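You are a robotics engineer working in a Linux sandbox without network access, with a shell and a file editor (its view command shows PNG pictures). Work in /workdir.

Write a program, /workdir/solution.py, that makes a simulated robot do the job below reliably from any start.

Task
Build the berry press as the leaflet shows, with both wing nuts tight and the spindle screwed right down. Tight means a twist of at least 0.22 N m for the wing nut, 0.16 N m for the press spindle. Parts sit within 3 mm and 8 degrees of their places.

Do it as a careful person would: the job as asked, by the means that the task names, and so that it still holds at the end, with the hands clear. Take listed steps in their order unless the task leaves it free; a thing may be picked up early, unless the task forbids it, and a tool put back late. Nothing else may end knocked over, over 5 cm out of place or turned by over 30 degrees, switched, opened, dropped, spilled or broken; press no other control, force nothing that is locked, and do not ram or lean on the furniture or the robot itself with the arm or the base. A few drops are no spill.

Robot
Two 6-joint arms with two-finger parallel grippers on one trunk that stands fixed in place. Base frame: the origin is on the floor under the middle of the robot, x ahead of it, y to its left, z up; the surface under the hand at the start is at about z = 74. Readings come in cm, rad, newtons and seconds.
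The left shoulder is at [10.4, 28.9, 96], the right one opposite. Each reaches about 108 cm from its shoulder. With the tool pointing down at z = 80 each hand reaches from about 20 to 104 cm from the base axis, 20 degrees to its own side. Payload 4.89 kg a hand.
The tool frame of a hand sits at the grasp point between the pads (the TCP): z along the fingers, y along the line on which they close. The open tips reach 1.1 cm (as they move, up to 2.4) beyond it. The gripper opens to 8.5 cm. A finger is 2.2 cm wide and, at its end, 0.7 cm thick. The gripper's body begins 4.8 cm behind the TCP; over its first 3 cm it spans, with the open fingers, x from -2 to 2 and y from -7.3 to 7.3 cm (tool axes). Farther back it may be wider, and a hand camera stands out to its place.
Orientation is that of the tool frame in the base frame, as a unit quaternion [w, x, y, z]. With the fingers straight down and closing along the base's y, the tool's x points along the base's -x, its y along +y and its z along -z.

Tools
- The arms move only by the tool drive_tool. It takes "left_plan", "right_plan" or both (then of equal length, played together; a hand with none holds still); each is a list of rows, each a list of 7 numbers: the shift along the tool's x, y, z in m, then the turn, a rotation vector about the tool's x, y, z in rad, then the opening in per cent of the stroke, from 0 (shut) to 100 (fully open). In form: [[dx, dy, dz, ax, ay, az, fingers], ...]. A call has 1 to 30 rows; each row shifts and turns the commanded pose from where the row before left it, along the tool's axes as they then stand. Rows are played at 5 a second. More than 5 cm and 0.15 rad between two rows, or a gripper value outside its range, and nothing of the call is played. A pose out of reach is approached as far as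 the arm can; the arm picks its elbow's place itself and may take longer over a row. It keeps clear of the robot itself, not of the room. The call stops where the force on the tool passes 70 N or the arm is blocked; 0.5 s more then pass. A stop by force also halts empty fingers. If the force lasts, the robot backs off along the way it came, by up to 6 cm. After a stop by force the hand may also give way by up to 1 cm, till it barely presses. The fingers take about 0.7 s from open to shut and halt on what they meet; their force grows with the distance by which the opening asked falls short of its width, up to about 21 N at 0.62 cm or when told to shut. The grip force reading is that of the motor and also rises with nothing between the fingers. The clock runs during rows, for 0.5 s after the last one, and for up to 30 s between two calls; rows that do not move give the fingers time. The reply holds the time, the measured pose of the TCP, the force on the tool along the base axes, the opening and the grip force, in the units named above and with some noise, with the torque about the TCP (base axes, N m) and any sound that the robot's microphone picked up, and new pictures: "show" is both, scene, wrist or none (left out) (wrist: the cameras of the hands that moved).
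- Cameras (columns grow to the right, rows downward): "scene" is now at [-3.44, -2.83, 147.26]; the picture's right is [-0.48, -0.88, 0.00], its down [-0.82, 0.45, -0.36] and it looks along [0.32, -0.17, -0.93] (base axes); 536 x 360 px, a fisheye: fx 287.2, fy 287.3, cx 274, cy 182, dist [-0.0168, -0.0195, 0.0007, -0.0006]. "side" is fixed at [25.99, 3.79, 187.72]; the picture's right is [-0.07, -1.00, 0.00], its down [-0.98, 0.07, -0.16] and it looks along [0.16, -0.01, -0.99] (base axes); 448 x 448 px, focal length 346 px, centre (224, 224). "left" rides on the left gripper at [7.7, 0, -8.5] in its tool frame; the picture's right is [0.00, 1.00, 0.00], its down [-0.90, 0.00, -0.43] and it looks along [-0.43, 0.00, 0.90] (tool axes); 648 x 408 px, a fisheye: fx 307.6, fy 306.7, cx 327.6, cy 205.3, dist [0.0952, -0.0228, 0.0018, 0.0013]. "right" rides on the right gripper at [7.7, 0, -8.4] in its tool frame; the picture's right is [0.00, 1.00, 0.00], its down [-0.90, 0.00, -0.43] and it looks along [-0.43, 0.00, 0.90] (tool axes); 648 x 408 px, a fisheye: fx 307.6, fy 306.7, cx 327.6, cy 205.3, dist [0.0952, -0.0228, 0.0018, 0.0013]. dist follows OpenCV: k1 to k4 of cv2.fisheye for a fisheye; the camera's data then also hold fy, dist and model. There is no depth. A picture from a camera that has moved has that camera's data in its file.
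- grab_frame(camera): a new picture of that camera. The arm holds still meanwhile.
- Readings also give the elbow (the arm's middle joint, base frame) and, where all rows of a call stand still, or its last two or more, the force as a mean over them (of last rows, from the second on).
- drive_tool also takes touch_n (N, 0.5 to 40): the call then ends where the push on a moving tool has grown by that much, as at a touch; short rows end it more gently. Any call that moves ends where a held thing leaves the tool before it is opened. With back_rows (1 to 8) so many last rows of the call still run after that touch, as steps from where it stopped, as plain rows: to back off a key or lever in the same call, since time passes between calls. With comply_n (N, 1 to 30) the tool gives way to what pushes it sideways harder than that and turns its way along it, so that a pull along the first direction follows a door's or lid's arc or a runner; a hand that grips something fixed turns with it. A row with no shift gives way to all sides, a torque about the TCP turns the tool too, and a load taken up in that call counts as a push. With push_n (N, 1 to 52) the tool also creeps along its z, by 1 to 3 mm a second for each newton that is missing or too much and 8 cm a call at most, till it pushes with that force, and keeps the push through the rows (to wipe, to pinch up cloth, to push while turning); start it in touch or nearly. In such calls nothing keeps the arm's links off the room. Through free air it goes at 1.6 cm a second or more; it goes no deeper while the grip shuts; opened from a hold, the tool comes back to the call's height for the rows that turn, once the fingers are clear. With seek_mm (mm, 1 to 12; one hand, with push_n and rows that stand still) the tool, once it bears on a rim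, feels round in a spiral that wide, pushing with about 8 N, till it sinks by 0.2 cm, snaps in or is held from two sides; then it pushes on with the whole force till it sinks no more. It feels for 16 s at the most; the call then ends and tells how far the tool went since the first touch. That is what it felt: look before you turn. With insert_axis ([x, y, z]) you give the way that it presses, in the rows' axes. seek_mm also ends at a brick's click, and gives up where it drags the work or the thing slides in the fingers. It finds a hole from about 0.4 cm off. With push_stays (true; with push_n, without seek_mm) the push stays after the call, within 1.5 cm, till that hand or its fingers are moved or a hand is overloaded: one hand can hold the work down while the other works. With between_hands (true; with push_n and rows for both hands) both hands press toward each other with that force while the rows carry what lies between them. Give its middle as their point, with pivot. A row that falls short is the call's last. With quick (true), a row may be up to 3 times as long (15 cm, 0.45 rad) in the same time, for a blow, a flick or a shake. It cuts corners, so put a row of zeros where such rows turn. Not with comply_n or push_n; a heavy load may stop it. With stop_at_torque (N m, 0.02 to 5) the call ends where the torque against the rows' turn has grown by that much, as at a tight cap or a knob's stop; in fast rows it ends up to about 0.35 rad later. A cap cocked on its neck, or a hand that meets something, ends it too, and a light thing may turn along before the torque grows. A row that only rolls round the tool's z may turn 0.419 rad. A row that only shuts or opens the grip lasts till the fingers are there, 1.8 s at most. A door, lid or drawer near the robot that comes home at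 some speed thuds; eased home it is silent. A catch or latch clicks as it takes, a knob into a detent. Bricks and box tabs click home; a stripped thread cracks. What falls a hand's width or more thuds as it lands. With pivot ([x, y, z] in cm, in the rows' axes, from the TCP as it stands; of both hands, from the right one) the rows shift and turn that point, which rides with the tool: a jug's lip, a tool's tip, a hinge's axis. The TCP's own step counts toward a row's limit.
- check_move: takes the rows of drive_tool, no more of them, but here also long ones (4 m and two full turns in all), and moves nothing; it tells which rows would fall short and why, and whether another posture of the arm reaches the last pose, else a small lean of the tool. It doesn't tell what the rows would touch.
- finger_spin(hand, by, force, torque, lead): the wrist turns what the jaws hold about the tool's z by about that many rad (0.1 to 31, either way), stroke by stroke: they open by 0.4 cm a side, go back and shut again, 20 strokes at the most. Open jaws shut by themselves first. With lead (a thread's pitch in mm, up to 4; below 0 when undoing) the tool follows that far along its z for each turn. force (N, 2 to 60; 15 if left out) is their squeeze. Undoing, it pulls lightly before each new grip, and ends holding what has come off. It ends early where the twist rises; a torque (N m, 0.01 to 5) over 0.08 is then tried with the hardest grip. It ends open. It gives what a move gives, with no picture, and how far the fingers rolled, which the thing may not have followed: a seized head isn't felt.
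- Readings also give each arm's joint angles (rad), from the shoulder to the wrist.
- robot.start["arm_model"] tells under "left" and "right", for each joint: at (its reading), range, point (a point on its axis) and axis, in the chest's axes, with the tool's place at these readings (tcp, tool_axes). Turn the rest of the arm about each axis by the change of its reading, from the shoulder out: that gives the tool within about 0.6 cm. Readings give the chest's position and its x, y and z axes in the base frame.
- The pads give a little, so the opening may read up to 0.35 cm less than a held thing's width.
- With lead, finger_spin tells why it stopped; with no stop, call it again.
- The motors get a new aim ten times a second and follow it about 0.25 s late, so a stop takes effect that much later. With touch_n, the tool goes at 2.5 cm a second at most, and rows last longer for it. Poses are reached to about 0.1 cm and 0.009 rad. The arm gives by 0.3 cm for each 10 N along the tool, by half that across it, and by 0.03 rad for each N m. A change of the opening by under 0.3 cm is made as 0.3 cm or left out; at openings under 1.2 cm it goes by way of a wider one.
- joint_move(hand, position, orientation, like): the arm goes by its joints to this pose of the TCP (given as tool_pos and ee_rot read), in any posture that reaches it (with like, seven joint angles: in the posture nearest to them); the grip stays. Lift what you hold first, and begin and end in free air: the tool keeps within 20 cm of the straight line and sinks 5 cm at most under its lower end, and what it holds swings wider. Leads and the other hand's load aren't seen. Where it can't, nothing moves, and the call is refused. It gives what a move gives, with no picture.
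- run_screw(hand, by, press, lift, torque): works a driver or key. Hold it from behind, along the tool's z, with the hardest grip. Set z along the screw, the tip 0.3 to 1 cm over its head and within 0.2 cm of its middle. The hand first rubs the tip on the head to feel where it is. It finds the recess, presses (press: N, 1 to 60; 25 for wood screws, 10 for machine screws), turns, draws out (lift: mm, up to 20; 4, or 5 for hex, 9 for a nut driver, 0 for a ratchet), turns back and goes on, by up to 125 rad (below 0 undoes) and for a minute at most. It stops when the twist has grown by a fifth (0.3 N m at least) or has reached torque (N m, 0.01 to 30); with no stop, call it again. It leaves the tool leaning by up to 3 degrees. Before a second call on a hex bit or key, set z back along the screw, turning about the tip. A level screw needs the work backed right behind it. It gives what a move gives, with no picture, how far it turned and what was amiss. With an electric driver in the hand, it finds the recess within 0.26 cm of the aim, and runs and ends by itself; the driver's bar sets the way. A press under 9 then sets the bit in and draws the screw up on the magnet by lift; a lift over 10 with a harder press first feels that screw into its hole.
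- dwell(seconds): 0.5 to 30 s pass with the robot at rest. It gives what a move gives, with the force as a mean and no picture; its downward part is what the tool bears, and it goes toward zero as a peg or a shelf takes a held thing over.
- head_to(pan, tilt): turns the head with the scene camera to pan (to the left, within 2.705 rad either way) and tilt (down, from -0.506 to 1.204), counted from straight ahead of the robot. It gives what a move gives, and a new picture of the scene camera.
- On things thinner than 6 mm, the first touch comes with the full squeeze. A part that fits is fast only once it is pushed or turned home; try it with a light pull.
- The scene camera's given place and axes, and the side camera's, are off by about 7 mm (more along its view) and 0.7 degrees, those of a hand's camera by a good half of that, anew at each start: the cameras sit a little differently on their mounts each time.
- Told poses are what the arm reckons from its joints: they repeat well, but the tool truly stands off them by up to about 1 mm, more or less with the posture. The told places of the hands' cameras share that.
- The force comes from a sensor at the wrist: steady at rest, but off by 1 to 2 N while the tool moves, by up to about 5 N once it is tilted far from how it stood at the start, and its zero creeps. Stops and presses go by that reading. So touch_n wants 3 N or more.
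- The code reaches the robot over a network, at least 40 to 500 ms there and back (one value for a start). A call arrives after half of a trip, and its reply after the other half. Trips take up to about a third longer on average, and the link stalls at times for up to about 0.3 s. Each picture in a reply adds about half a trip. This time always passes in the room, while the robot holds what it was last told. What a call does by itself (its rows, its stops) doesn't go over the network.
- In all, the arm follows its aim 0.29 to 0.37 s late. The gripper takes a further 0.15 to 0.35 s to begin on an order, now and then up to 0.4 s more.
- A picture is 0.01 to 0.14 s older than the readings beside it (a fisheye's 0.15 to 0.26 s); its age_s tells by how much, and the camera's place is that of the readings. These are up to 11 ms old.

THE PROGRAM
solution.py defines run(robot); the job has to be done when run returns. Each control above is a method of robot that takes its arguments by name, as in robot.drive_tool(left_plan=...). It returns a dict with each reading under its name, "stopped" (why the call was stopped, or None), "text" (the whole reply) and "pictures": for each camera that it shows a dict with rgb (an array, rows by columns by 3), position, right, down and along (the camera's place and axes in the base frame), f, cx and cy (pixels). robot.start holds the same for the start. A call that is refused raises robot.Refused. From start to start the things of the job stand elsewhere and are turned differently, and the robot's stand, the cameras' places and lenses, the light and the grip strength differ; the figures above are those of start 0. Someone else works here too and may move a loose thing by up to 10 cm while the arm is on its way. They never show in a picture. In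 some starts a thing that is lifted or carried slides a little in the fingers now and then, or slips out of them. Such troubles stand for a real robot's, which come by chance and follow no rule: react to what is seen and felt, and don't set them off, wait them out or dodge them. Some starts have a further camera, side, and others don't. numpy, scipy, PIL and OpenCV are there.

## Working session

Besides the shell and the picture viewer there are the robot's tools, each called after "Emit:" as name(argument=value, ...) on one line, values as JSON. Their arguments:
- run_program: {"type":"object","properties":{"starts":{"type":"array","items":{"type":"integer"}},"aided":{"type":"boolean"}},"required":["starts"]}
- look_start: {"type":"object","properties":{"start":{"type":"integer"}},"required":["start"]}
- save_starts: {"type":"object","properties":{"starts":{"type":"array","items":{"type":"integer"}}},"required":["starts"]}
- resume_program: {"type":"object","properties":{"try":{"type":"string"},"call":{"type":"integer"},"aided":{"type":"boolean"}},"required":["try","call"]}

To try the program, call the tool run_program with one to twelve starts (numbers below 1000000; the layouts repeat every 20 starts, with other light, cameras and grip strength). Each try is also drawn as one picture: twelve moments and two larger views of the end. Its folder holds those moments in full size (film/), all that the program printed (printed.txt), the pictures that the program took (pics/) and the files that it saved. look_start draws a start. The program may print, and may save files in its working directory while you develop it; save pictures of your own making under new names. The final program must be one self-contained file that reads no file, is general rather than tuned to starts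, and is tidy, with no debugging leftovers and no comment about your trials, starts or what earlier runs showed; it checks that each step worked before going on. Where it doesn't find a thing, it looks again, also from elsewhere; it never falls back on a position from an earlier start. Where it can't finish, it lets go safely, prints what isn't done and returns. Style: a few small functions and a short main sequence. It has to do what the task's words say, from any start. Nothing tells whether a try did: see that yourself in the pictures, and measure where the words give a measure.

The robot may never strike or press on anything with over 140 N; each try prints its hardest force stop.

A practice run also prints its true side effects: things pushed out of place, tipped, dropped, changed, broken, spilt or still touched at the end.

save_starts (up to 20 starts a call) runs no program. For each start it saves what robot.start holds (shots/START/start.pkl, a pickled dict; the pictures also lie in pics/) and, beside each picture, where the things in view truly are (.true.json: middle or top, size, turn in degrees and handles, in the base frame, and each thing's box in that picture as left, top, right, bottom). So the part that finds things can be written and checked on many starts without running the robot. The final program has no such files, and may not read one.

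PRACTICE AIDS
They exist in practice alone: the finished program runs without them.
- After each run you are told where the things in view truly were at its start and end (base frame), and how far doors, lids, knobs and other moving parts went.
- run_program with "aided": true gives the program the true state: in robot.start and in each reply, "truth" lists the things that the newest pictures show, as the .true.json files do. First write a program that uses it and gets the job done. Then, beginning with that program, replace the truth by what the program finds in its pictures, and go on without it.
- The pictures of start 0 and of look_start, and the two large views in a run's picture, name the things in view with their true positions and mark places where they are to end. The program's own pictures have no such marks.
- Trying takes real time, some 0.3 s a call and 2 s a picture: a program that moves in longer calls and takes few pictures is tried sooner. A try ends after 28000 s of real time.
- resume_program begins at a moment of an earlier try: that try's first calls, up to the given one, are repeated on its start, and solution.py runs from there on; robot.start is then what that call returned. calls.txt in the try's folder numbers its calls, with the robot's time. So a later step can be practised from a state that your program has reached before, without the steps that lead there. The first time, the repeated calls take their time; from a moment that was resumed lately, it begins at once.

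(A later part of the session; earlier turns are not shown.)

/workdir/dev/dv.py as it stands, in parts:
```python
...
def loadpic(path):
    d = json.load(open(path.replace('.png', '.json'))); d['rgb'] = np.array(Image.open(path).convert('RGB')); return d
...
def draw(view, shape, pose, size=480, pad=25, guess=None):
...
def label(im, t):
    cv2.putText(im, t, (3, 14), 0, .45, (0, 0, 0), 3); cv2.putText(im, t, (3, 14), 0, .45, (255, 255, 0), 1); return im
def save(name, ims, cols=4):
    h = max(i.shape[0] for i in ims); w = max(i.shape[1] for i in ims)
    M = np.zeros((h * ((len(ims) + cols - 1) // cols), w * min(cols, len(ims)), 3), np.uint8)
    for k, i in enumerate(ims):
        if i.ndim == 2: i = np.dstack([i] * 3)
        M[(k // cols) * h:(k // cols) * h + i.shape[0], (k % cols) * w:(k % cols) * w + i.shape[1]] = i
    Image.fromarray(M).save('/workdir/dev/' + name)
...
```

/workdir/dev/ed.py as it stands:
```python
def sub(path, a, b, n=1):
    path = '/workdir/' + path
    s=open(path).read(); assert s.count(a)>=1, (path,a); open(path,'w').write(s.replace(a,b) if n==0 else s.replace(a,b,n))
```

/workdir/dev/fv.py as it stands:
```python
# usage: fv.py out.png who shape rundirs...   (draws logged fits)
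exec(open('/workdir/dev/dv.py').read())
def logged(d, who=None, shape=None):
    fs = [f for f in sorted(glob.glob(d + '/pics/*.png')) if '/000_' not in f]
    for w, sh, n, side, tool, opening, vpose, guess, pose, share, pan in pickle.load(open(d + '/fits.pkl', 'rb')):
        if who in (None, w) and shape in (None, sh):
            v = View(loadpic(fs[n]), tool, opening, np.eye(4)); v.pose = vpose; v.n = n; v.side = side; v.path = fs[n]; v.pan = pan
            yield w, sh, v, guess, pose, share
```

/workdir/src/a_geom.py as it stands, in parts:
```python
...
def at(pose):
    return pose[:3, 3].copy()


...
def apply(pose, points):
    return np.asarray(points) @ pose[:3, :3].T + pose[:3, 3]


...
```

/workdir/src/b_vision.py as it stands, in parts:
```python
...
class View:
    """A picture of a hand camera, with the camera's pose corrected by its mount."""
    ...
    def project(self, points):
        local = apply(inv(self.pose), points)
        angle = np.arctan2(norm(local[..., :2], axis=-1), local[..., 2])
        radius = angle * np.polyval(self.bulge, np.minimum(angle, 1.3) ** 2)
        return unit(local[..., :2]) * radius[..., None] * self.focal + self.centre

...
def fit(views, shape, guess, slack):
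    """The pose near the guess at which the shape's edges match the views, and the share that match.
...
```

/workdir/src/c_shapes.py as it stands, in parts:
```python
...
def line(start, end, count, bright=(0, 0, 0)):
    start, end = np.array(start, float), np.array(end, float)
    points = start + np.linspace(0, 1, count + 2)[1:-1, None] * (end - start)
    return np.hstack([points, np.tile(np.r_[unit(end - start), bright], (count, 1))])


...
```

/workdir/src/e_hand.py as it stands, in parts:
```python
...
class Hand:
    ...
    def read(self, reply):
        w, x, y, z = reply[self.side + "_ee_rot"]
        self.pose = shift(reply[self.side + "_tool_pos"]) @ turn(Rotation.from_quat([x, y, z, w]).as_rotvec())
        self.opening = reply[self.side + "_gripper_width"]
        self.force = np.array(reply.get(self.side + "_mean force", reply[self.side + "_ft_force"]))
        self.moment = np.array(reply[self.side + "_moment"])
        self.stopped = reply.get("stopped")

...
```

```bash
cd /workdir && sed "s/'//g; s/, /,/g" runs/021_start53/log.txt | awk '$2>655 && $2<690' | cut -c1-200 | head -50
```

```text
30 655.4 [46.4,-5.58,90.9] [-0.06,-0.08,0.01] [-0.5,0.0,0.2] 2.59 0.2 1.599 {pan: ([56.7,-7.6,81.6],-5.0,0),nut: ([46.4,-5.5,89.1],159.0,0)} 
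1 657.2 [46.41,-5.58,90.88] [-0.03,-0.06,0.0] [-0.3,0.2,0.8] 5.76 0.1 1.597 {pan: ([56.7,-7.6,81.6],-5.0,0),nut: ([46.4,-5.5,89.1],159.0,0)} 
9 660.0 [46.37,-5.56,90.87] [0.03,0.01,0.0] [-0.1,-0.2,0.2] 5.76 0.0 -1.696 {pan: ([56.7,-7.6,81.6],-5.0,0),nut: ([46.4,-5.5,89.1],159.0,0)} 
1 661.2 [46.37,-5.57,90.88] [0.03,0.0,-0.01] [-0.1,-0.2,0.5] 5.76 0.1 -1.693 {pan: ([56.7,-7.6,81.6],-5.0,0),nut: ([46.4,-5.5,89.1],159.0,0)} 
1 663.0 [46.37,-5.57,90.88] [0.04,0.02,0.0] [0.0,-0.3,0.7] 2.59 0.0 -1.693 {pan: ([56.7,-7.6,81.6],-5.0,0),nut: ([46.4,-5.5,89.1],159.0,0)} 
30 670.3 [46.4,-5.55,90.89] [0.04,-0.03,0.02] [-0.3,-0.3,0.3] 2.56 0.1 0.504 {pan: ([56.7,-7.6,81.6],-5.0,0),nut: ([46.4,-5.5,89.1],41.0,0)} stopped in row 21 (right hand): the torque grew by
1 671.4 [46.4,-5.55,90.89] [0.02,0.04,0.05] [0.3,0.0,-0.1] 2.63 1.3 0.529 {pan: ([56.7,-7.6,81.6],-5.0,0),nut: ([46.4,-5.5,89.1],41.0,0)} 
2 672.9 [46.36,-5.28,90.93] [0.19,-0.03,0.07] [-1.1,7.6,0.3] 2.74 4.2 0.529 {pan: ([56.7,-8.1,81.6],-12.0,0),nut: ([46.7,-4.8,89.1],37.0,0)} 
1 674.1 [46.34,-5.28,90.93] [0.18,0.04,0.09] [-1.9,8.9,1.2] 2.74 4.3 0.552 {pan: ([56.7,-8.1,81.6],-12.0,0),nut: ([46.7,-4.8,89.1],37.0,0)} 
2 675.5 [46.34,-5.28,90.93] [0.15,0.01,0.08] [-2.0,9.1,1.2] 2.74 4.7 0.552 {pan: ([56.7,-8.1,81.6],-12.0,0),nut: ([46.7,-4.8,89.1],37.0,0)} 
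1 676.7 [46.31,-5.27,90.92] [0.24,0.07,0.08] [-1.9,8.9,2.0] 2.74 4.6 0.579 {pan: ([56.7,-8.1,81.6],-12.0,0),nut: ([46.7,-4.8,89.1],37.0,0)} 
2 678.1 [46.31,-5.27,90.92] [0.24,0.05,0.09] [-1.4,8.9,1.8] 2.74 5.0 0.579 {pan: ([56.7,-8.1,81.6],-12.0,0),nut: ([46.7,-4.8,89.1],37.0,0)} 
1 679.4 [46.27,-5.25,90.94] [0.19,0.1,0.09] [-0.9,9.5,-0.6] 2.74 4.8 0.602 {pan: ([56.7,-8.1,81.6],-12.0,0),nut: ([46.7,-4.8,89.1],37.0,0)} 
2 680.8 [46.27,-5.26,90.94] [0.22,0.07,0.09] [-1.1,9.3,-0.4] 2.74 4.6 0.602 {pan: ([56.7,-8.1,81.6],-12.0,0),nut: ([46.7,-4.8,89.1],37.0,0)} 
1 682.0 [46.26,-5.24,90.94] [0.13,0.05,0.15] [-3.7,10.5,-0.4] 2.74 4.6 0.623 {pan: ([56.7,-8.1,81.6],-12.0,0),nut: ([46.7,-4.8,89.1],37.0,0)} 
2 683.5 [46.26,-5.25,90.94] [0.13,0.1,0.13] [-3.2,10.4,-0.4] 2.74 4.1 0.623 {pan: ([56.7,-8.1,81.6],-12.0,0),nut: ([46.7,-4.8,89.1],37.0,0)} 
1 684.7 [46.24,-5.23,90.94] [0.23,0.09,0.16] [-3.8,9.2,2.3] 2.74 4.4 0.653 {pan: ([56.7,-8.1,81.6],-12.0,0),nut: ([46.7,-4.8,89.1],36.0,0)} 
2 686.2 [46.24,-5.23,90.93] [0.22,0.1,0.16] [-3.9,9.3,2.1] 2.74 4.6 0.654 {pan: ([56.7,-8.1,81.6],-12.0,0),nut: ([46.7,-4.8,89.1],36.0,0)} 
1 687.5 [46.23,-5.22,90.94] [0.2,0.15,0.14] [-2.6,9.7,-0.4] 2.74 5.0 0.675 {pan: ([56.7,-8.1,81.6],-12.0,0),nut: ([46.7,-4.8,89.1],35.0,0)} 
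2 688.9 [46.23,-5.22,90.94] [0.2,0.13,0.14] [-3.1,9.6,-0.2] 2.74 4.4 0.677 {pan: ([56.7,-8.1,81.6],-12.0,0),nut: ([46.7,-4.8,89.1],35.0,0)} 
```

```bash
cd /workdir && awk '$1>150 && $1<400' runs/019_start51/log.txt | cut -c1-200 | grep -v "force \[" | grep -v "stopped in row" | head -48; grep -B8 -A3 "slipped out" runs/019_start52/log.txt | cut -c1-200
```

```text
 153.5   fit insert stave_edges v28 [ 0.28  0.06  0.03  0.01  1.83 -0.04] 0.91 [43.44  4.3  91.02] T stave [43.5, 4.5, 88.3] -99.0 0
 159.2 went_in #78 stave True [ 0.02 -0.01  0.15  0.05  0.09 -0.06] F [-2.  -0.4  1.3]
 162.3   fit check_seat stave_edges v29 [ 0.02  0.03  0.05 -0.49 -1.04  0.44] 0.75 [43.4   4.58 82.06] T stave [43.4, 4.5, 79.4] -99.0 0
 166.6   fit pick stave_top_edges v30 [0.16 0.02 0.01 0.   0.   0.38] 0.62 [51.86 27.98 74.01] 
 173.3 pick #87 ('stave', 'left', 0.8, 0.0)
 178.6   fit insert stave_edges v32 [-0.02 -0.01 -0.   -0.08  1.49 -0.02] 0.98 [53.74  2.92 90.99] T stave [53.8, 3.1, 88.3] -99.0 0
 184.2 went_in #94 stave True [ 0.08  0.01  0.1   0.06  0.13 -0.13] F [-1.6 -0.9  0.9]
 187.4   fit check_seat stave_edges v33 [ 0.01  0.01  0.06 -0.12 -0.39 -0.35] 0.71 [53.67  2.91 82.07] T stave [53.7, 2.8, 79.4] -99.0 0
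 192.1   fit pick stave_top_edges v34 [-0.01 -0.01  0.03  0.    0.    0.87] 0.94 [50.52 32.97 74.04] 
 198.7 pick #103 ('stave', 'left', 0.8, 0.0)
 204.4   fit insert stave_edges v36 [ 0.    0.01 -0.02 -0.1   0.01 -0.05] 0.81 [44.33  0.67 90.95] T stave [44.3, 0.7, 88.3] -54.0 0
 210.3 went_in #110 stave True [-0.03  0.04  0.08  0.19  0.23  0.05] F [-0.2 -0.2  1.4]
 213.4   fit check_seat stave_edges v37 [ 0.12 -0.04  0.3   0.2  -2.7   0.35] 0.65 [44.33  0.6  82.31] T stave [44.3, 0.7, 79.4] -54.0 0
 218.4   fit pick stave_top_edges v38 [0.12 0.01 0.   0.   0.   0.18] 0.72 [49.32 37.68 74.  ] 
 225.2 pick #119 ('stave', 'left', 0.8, 0.0)
 231.1   fit insert stave_edges v40 [ 0.02 -0.02 -0.32  0.05  2.87  0.02] 0.88 [47.79 -1.38 90.7 ] T stave [47.7, -1.4, 88.1] -9.0 0
 235.1 went_in #126 stave False [ 0.03  0.02  2.33  0.04 -0.01  0.06] F [-0.3  0.4  1.7]
 239.3   fit insert stave_edges v42 [ 0.01 -0.   -0.2   0.18  2.58  0.02] 0.66 [47.65 -1.37 90.85] T stave [47.6, -1.4, 87.4] -9.0 0
 243.2 went_in #132 stave False [ 0.04  0.    2.74 -0.31  0.01  0.04] F [ 0.  -0.3  1.8]
 247.5   fit insert stave_edges v44 [-0.1  -0.02 -0.89  0.23  3.13  0.01] 0.74 [47.56 -1.41 90.14] T stave [47.6, -1.4, 87.4] -9.0 0
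 251.4 went_in #138 stave False [ 0.05  0.12  2.23  0.14 -0.1   0.04] F [-0.6  0.1  2.2]
 255.5   fit insert stave_edges v46 [-0.22 -0.02 -0.44  0.24 -0.48  0.01] 0.73 [47.43 -1.37 90.54] T stave [47.6, -1.4, 87.4] -9.0 0
 259.1 went_in #144 stave False [-0.02 -0.11  2.58 -0.15  0.06 -0.41] F [-0.5  0.9  1.7]
 263.3   fit insert stave_edges v48 [-0.16 -0.   -0.79  0.37  3.72  0.01] 0.73 [47.54 -1.3  90.16] T stave [47.6, -1.3, 87.3] -10.0 0
 267.4 went_in #150 stave False [ 0.09  0.03  2.1   0.21 -0.2   0.39] F [-0.2  0.3  2.2]
 271.7   fit insert stave_edges v50 [-0.07 -0.01 -0.91  0.25  2.71  0.  ] 0.73 [47.68 -1.4  90.08] T stave [47.7, -1.4, 87.4] -10.0 0
 275.9 went_in #156 stave False [-0.15  0.01  1.99 -0.01  0.27 -0.19] F [-0.3  0.2  1.1]
 280.3   fit insert stave_edges v52 [ 0.01  0.03 -0.28  0.21  2.75 -0.01] 0.66 [47.73 -1.37 90.71] T stave [47.6, -1.4, 87.4] -9.0 0
 284.1 went_in #162 stave False [ 0.17  0.09  2.64 -0.14 -0.16  0.25] F [-0.2  0.   1.2]
 288.3   fit insert stave_edges v54 [-0.01  0.   -1.    0.17  2.43  0.  ] 0.79 [47.7  -1.36 90.06] T stave [47.6, -1.4, 87.4] -10.0 0
 292.4 went_in #168 stave False [-0.18 -0.16  2.08  0.04 -0.22 -0.19] F [0.1 0.4 1.8]
 296.4   fit insert stave_edges v56 [ 0.06 -0.04 -0.19  0.18  3.39  0.06] 0.67 [47.74 -1.42 90.77] T stave [47.6, -1.4, 87.4] -9.0 0
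 300.1 went_in #174 stave False [-0.16  0.18  2.88  0.08  0.28  0.21] F [0.2 0.1 1.9]
 304.1   fit insert stave_edges v58 [-0.3   0.   -0.25  0.45  0.09 -0.02] 0.81 [47.35 -1.3  90.75] T stave [47.6, -1.4, 87.4] -9.0 0
 307.8 went_in #180 stave False [ 0.15 -0.2   2.75  0.24 -0.15  0.13] F [0.1 0.6 1.2]
 310.2 insert FAILED the stave doesn't go in #181
 315.1   fit insert stave_edges v60 [ 0.18 -0.05 -0.73 -0.1   0.26  0.05] 0.99 [49.37 37.54 89.48] T stave [49.4, 37.6, 86.8] -76.0 0
 320.7 went_in #187 stave True [ 0.02  0.07 -0.06 -0.    0.08 -0.05] F [-0.6  1.   1. ]
 324.0 put_down #189 
 327.5   fit pick stave_top_edges v61 [-0.01  0.04  0.01  0.    0.    1.13] 0.56 [58.13 24.62 74.01] 
 334.3 pick #195 ('stave', 'left', 0.8, 0.0)
 340.0   fit insert stave_edges v63 [-0.02  0.    0.15  0.09  3.8  -0.01] 0.78 [47.75 -1.39 91.11] T stave [47.8, -1.4, 88.3] -10.0 0
 344.1 went_in #202 stave False [ 0.   -0.02  2.11 -0.12  0.36  0.07] F [0.  0.6 1.2]
 348.3   fit insert stave_edges v65 [ 0.02 -0.01  0.13  0.09  3.53  0.05] 0.80 [47.63 -1.34 91.14] T stave [47.7, -1.4, 88.4] -9.0 0
 352.5 went_in #208 stave False [ 0.02  0.01  2.12 -0.11 -0.14  0.14] F [0.  0.3 1.5]
 356.7   fit insert stave_edges v67 [ 0.01  0.04  0.07  0.13 -0.61 -0.02] 0.76 [47.68 -1.37 91.  ] T stave [47.8, -1.4, 88.3] -9.0 0
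 362.4 went_in #214 stave True [-0.    0.08  0.18 -0.28 -0.16  0.08] F [-0.5  0.1  1.7]
 365.3   fit check_seat stave_edges v68 [ 0.06 -0.06  0.1   0.27  1.8   0.37] 0.54 [47.72 -1.45 82.11] T stave [47.7, -1.4, 79.4] -9.0 0
 273.9   fit pick stave_top_edges v54 [-0.17  0.12  0.01  0.    0.    0.83] 0.56 [63.47 22.1  74.04] 
 279.9 pick #171 ('stave', 'left', 0.81, 0.0)
 287.2   fit insert stave_edges v56 [ 0.02  0.05  0.03 -0.03 -0.36 -0.03] 0.96 [51.34 -0.67 91.14] T stave [51.3, -0.8, 88.4] 106.0 0
 292.4 went_in #178 stave True [-0.07  0.05  0.12  0.31  0.29 -0.17] F [-0.4  0.  -0.1]
 295.2   fit check_seat stave_edges v57 [ 0.08  0.06 -0.15 -0.14  1.91 -0.23] 0.60 [51.4  -0.75 81.94] T stave [51.3, -0.6, 79.4] 106.0 0
 301.5   fit pick stave_top_edges v58 [-0.13  0.15  0.01  0.    0.    0.4 ] 0.75 [64.08 27.1  74.04] 
 307.8    #187 ['stopped in row 4 (left hand): the held thing left the tool; the commanded pose is now the measured one']
 307.8 pick #187 ('stave', 'left', 0.0, 0.0)
 312.9 insert FAILED the stave slipped out #192
 317.0   fit pick stave_top_edges v61 [-0.17  0.23  0.01  0.    0.    0.1 ] 0.69 [64.64 32.03 74.04] 
 323.0 pick #198 ('stave', 'left', 0.81, 0.0)
 328.3   fit insert stave_edges v63 [ 0.01  0.07  0.02 -0.08 -0.39 -0.04] 0.78 [57.74 -4.12 91.11] T stave [57.8, -4.2, 88.3] -163.0 0
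```

```bash
cd /workdir && cat > dev/t11.py <<'E'
exec(open('/workdir/dev/fv.py').read())
ims=[]
for w,sh,v,guess,pose,share in logged('runs/019_start51','insert'):
    if v.n in (36,40,63,67):
        ims.append(label(draw(v,stave_edges,pose,size=480,pad=15),f'{v.n} fit'))
        c=v.project(apply(pose,[[0,0,-2.]]))[0].astype(int)
        crop=v.rgb[max(c[1]-60,0):c[1]+60,c[0]-60:c[0]+60][::-1,::-1]
        ims.append(cv2.resize((255*(crop/255)**.6).astype(np.uint8),(480,480),interpolation=cv2.INTER_CUBIC))
save('o.png',ims[::2]+ims[1::2],4)
E
python dev/t11.py
```

```text
(no output)
```

View /workdir/dev/o.png

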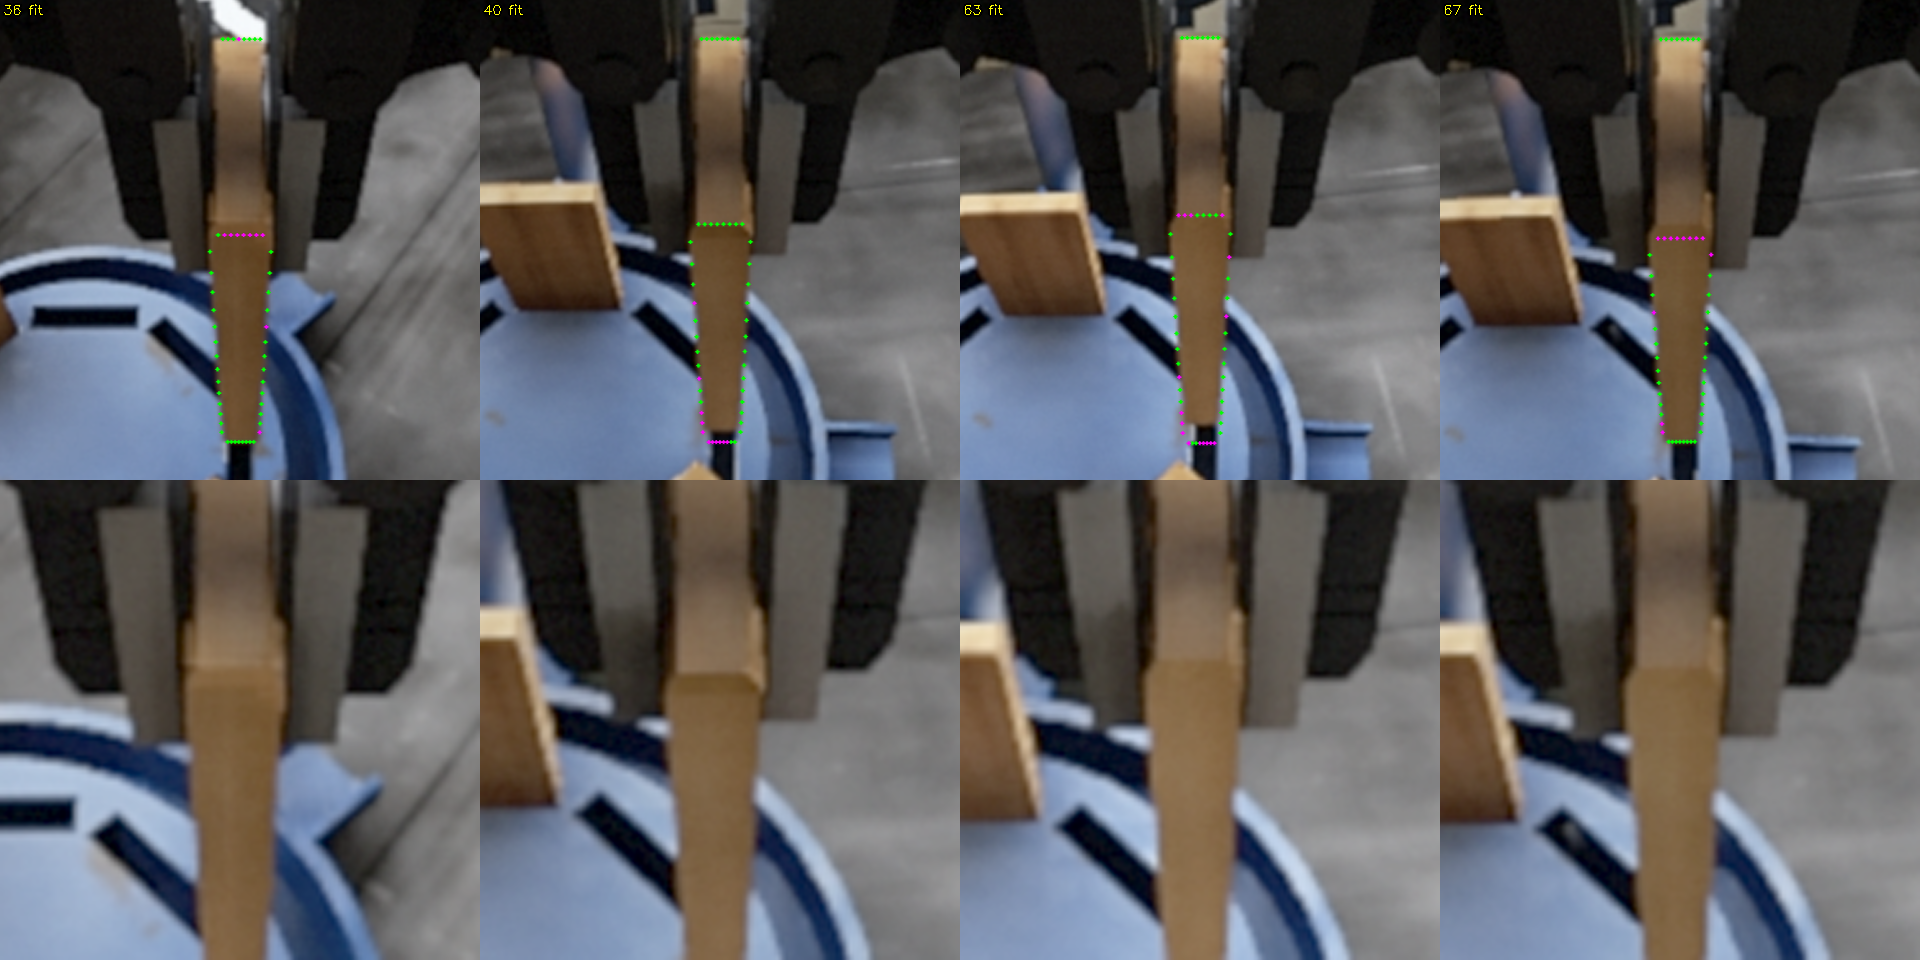

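```bash
cd /workdir && cat > dev/t12.py <<'E'
exec(open('/workdir/dev/fv.py').read())
import re, copy
def edges2(eye, pol=0):
    near = np.sign(eye[0])
    across = [line([x * near, -0.3, z], [x * near, 0.3, z], 8, -z * Z * pol) for x, z in ((1.8, -6.63), (-1.76, 1.27))]
    return np.vstack(across + [line([1.75 * near, y, -6.7], [1.75 * near, y, 1.3], 14, -y * Y * pol) for y in (0.4, -0.4)])
def warm(v):
    w=copy.copy(v); w.smooth=np.repeat(np.maximum(v.smooth[...,:1]-1.1*v.smooth[...,2:],0)+.004,3,-1); return w
def job(d):
    T={}
    for l in open(d+'/log.txt'):
        m=re.search(r'fit insert stave_edges v(\d+).*T stave (\[.*\]) (\S+) (\S+)',l)
        if m: T[int(m[1])]=(np.array(eval(m[2])),float(m[4]))
    fs=[f for f in sorted(glob.glob(d + '/pics/*.png')) if '/000_' not in f]; out=[]
    for w,sh,v,guess,pose,share in logged(d,'insert','stave_edges'):
        if T[v.n][1]>1 or norm((at(pose)-at(v.pan))[:2])>7: continue
        u=View(loadpic(fs[v.n-1]),v.tool,v.opening,np.eye(4)); u.pose=v.pose
        sl=[0.2, 0.05, 0.3, 0.005, 0.06, 0.005]; s2=[0.15, 0.05, 0.4, 0.005, 0.04, 0.005]
        ps=[(pose,share),fit([u,v],edges2,guess,s2),fit([warm(u),warm(v)],lambda e:edges2(e,1),guess,s2),fit([warm(v)],lambda e:edges2(e,1),guess,s2)]
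        out.append((v.n,guess[:3,:3],[apply(p,[0,0,-6.7])-(T[v.n][0]-4*Z) for p,_ in ps],[s for _,s in ps]))
    if not out: return []
    off=np.median([o[2][1] for o in out],axis=0)*[1,1,0]
    return [(d[5:],n,(np.array(e)-off)@R,s) for n,R,e,s in out]
from multiprocessing import Pool
R=sum(Pool(2).map(job,sorted(glob.glob('runs/01[89]_*'))[1:]),[])
E=np.array([r[2] for r in R]); S=np.array([r[3] for r in R]); print(len(E))
print('mean\n',E.mean(0)); print('sd\n',E.std(0)); print((abs(E[...,0])>.2).sum(0),S.min(0),S.mean(0))
for r in R:
    if abs(r[2][1:,0]).max()>.2: print(r[0],r[1],r[2][:,0],r[2][:,2],np.round(r[3],2))
E
time python dev/t12.py
```

```text
171
mean
 [[-0.032  0.002  0.058]
 [-0.006 -0.002  0.105]
 [ 0.069 -0.    -0.022]
 [ 0.082 -0.001 -0.033]]
sd
 [[0.125 0.047 0.147]
 [0.087 0.038 0.18 ]
 [0.073 0.051 0.111]
 [0.066 0.051 0.103]]
[15  5  7 11] [0.392 0.739 0.279 0.318] [0.894 0.92  0.805 0.813]
018_start11 28 [0.068 0.101 0.132 0.218] [0.024 0.033 0.035 0.013] [0.96 0.97 0.93 1.  ]
018_start12 28 [0.079 0.112 0.03  0.219] [0.069 0.071 0.067 0.029] [0.98 0.98 0.5  0.64]
018_start14 28 [-0.187 -0.656 -0.018  0.032] [0.195 0.667 0.05  0.037] [0.77 0.86 0.81 0.82]
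019_start51 36 [0.143 0.134 0.235 0.211] [-0.049  0.012 -0.238 -0.238] [0.81 0.89 0.74 0.75]
019_start51 40 [-0.174  0.112  0.257  0.212] [-0.09   0.013 -0.214 -0.29 ] [0.88 0.92 0.73 0.68]
019_start51 42 [-0.231 -0.242  0.16   0.151] [ 0.756  0.824 -0.293 -0.288] [0.66 0.81 0.64 0.68]
019_start51 44 [-0.364 -0.215  0.18   0.17 ] [ 0.05   0.824 -0.265 -0.26 ] [0.74 0.78 0.6  0.7 ]
019_start51 48 [-0.424 -0.117  0.244  0.241] [ 0.174  0.791 -0.188 -0.205] [0.73 0.81 0.65 0.7 ]
019_start51 50 [-0.281 -0.217  0.143  0.136] [-0.011  0.763 -0.232 -0.224] [0.73 0.8  0.65 0.7 ]
019_start51 52 [-0.115 -0.124  0.235  0.232] [ 0.621  0.686 -0.302 -0.305] [0.66 0.81 0.64 0.68]
019_start51 54 [-0.14  -0.138  0.221  0.22 ] [-0.038  0.776 -0.2   -0.224] [0.79 0.81 0.68 0.73]
019_start51 58 [-0.191 -0.261  0.109  0.083] [ 0.654  0.793 -0.23  -0.207] [0.81 0.74 0.7  0.7 ]
019_start52 28 [0.019 0.067 0.111 0.233] [0.093 0.096 0.082 0.05 ] [0.89 0.91 0.68 0.75]
019_start52 36 [0.197 0.186 0.201 0.389] [ 0.021  0.01   0.018 -0.017] [0.96 0.95 0.77 0.84]
019_start56 34 [ 0.001 -0.169 -0.003  0.208] [0.342 0.357 0.313 0.061] [0.74 0.78 0.82 0.98]
019_start57 36 [-0.172  0.013 -0.239  0.035] [ 0.49  -0.021  0.573 -0.065] [0.84 0.97 0.61 0.89]
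019_start59 28 [-0.012  0.039  0.051  0.219] [-0.018 -0.015 -0.029 -0.056] [0.85 0.81 0.7  0.81]
real	0m34.830s
user	1m8.004s
sys	0m0.885s
```

```bash
cd /workdir && python - <<'E'
exec(open('dev/ed.py').read())
sub('dev/t12.py','def warm(v):','def warm(v,k):')
sub('dev/t12.py','1.1*v','k*v')
sub('dev/t12.py','''ps=[(pose,share),fit([u,v],edges2,guess,s2),fit([warm(u),warm(v)],lambda e:edges2(e,1),guess,s2),fit([warm(v)],lambda e:edges2(e,1),guess,s2)]''',
 '''ps=[(pose,share)]+[fit([warm(x,k) for x in vs],edges2,guess,s2) for k in (.5,.8) for vs in ([u,v],[v])]''')
E
time python dev/t12.py
```

```text
171
mean
 [[-0.044  0.004  0.058]
 [ 0.011 -0.001  0.049]
 [ 0.007  0.     0.06 ]
 [ 0.046  0.    -0.008]
 [ 0.052  0.002 -0.011]]
sd
 [[0.129 0.048 0.147]
 [0.096 0.041 0.184]
 [0.095 0.041 0.201]
 [0.074 0.043 0.125]
 [0.083 0.044 0.185]]
[17 11 10  5  8] [0.392 0.648 0.659 0.614 0.651] [0.894 0.902 0.916 0.902 0.91 ]
018_start12 43 [0.049 0.028 0.037 0.273 0.274] [-0.214 -0.09  -0.098 -0.671 -0.658] [0.91 0.86 0.95 0.88 0.91]
018_start14 39 [-0.439  0.001  0.004  0.011  0.322] [ 0.116  0.055  0.07   0.035 -0.737] [0.87 0.97 0.98 0.89 0.93]
018_start14 54 [-0.089  0.255  0.248 -0.026 -0.058] [ 0.02  -0.871 -0.862 -0.046 -0.008] [0.9  0.89 0.86 0.85 0.84]
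019_start51 36 [0.136 0.208 0.188 0.222 0.197] [-0.049 -0.201 -0.187 -0.246 -0.229] [0.81 0.92 1.   0.75 0.75]
019_start51 40 [-0.186  0.167  0.163  0.235  0.182] [-0.09  -0.165 -0.168 -0.236 -0.239] [0.88 0.88 0.89 0.86 0.84]
019_start51 42 [-0.243 -0.208 -0.231  0.125 -0.194] [ 0.756  0.666  0.75  -0.224  0.612] [0.66 0.7  0.82 0.73 0.7 ]
019_start51 44 [-0.376 -0.175 -0.211  0.138 -0.167] [ 0.05   0.651  0.781 -0.192  0.61 ] [0.74 0.72 0.82 0.73 0.77]
019_start51 48 [-0.436 -0.075 -0.104  0.211 -0.07 ] [ 0.174  0.644  0.746 -0.132  0.597] [0.73 0.69 0.84 0.76 0.75]
019_start51 56 [-0.231  0.09  -0.228  0.123  0.119] [ 0.678 -0.147  0.731 -0.254 -0.25 ] [0.67 0.81 0.82 0.74 0.89]
019_start51 58 [-0.203 -0.22  -0.261  0.069 -0.22 ] [ 0.654  0.582  0.744 -0.183  0.582] [0.81 0.67 0.8  0.77 0.66]
019_start52 36 [0.174 0.222 0.227 0.328 0.335] [ 0.021 -0.005 -0.003 -0.023 -0.017] [0.96 0.83 0.86 0.77 0.89]
019_start53 28 [-0.108  0.299 -0.072 -0.091 -0.055] [ 0.042 -0.316  0.029  0.041  0.026] [0.9  0.91 0.95 0.94 0.98]
019_start53 48 [-0.095  0.159  0.159 -0.056  0.202] [ 0.102 -0.501 -0.48  -0.018 -0.606] [0.89 0.91 0.95 0.88 0.98]
019_start54 36 [ 0.104  0.062 -0.107  0.072  0.22 ] [-0.099  0.075  0.479  0.051 -0.295] [0.88 0.86 0.77 0.83 0.86]
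019_start56 32 [-0.176 -0.096 -0.251 -0.094 -0.074] [0.064 0.045 0.078 0.045 0.038] [0.93 0.67 0.66 0.92 0.91]
019_start56 34 [-0.042 -0.376 -0.109 -0.134  0.103] [0.342 0.388 0.123 0.332 0.076] [0.74 0.65 0.73 0.84 0.93]
019_start56 36 [-0.082 -0.217 -0.202 -0.098  0.014] [ 0.004  0.048  0.048  0.02  -0.002] [0.95 0.78 0.77 0.83 0.91]
019_start57 36 [-0.166 -0.303  0.03   0.034  0.287] [ 0.49   0.714 -0.041 -0.062 -0.624] [0.84 0.75 0.95 0.95 0.89]
019_start58 32 [-0.11  -0.203 -0.228  0.014  0.037] [0.07  0.092 0.098 0.039 0.034] [0.94 0.81 0.82 0.92 0.91]
019_start58 34 [-0.133 -0.211 -0.22  -0.007  0.014] [0.066 0.084 0.088 0.033 0.029] [0.97 0.81 0.82 0.88 0.91]
019_start59 54 [-0.021  0.01   0.014  0.021  0.283] [ 0.028 -0.024 -0.022 -0.039 -0.72 ] [0.97 0.95 0.98 0.93 1.  ]
real	0m41.293s
user	1m20.571s
sys	0m1.117s
```

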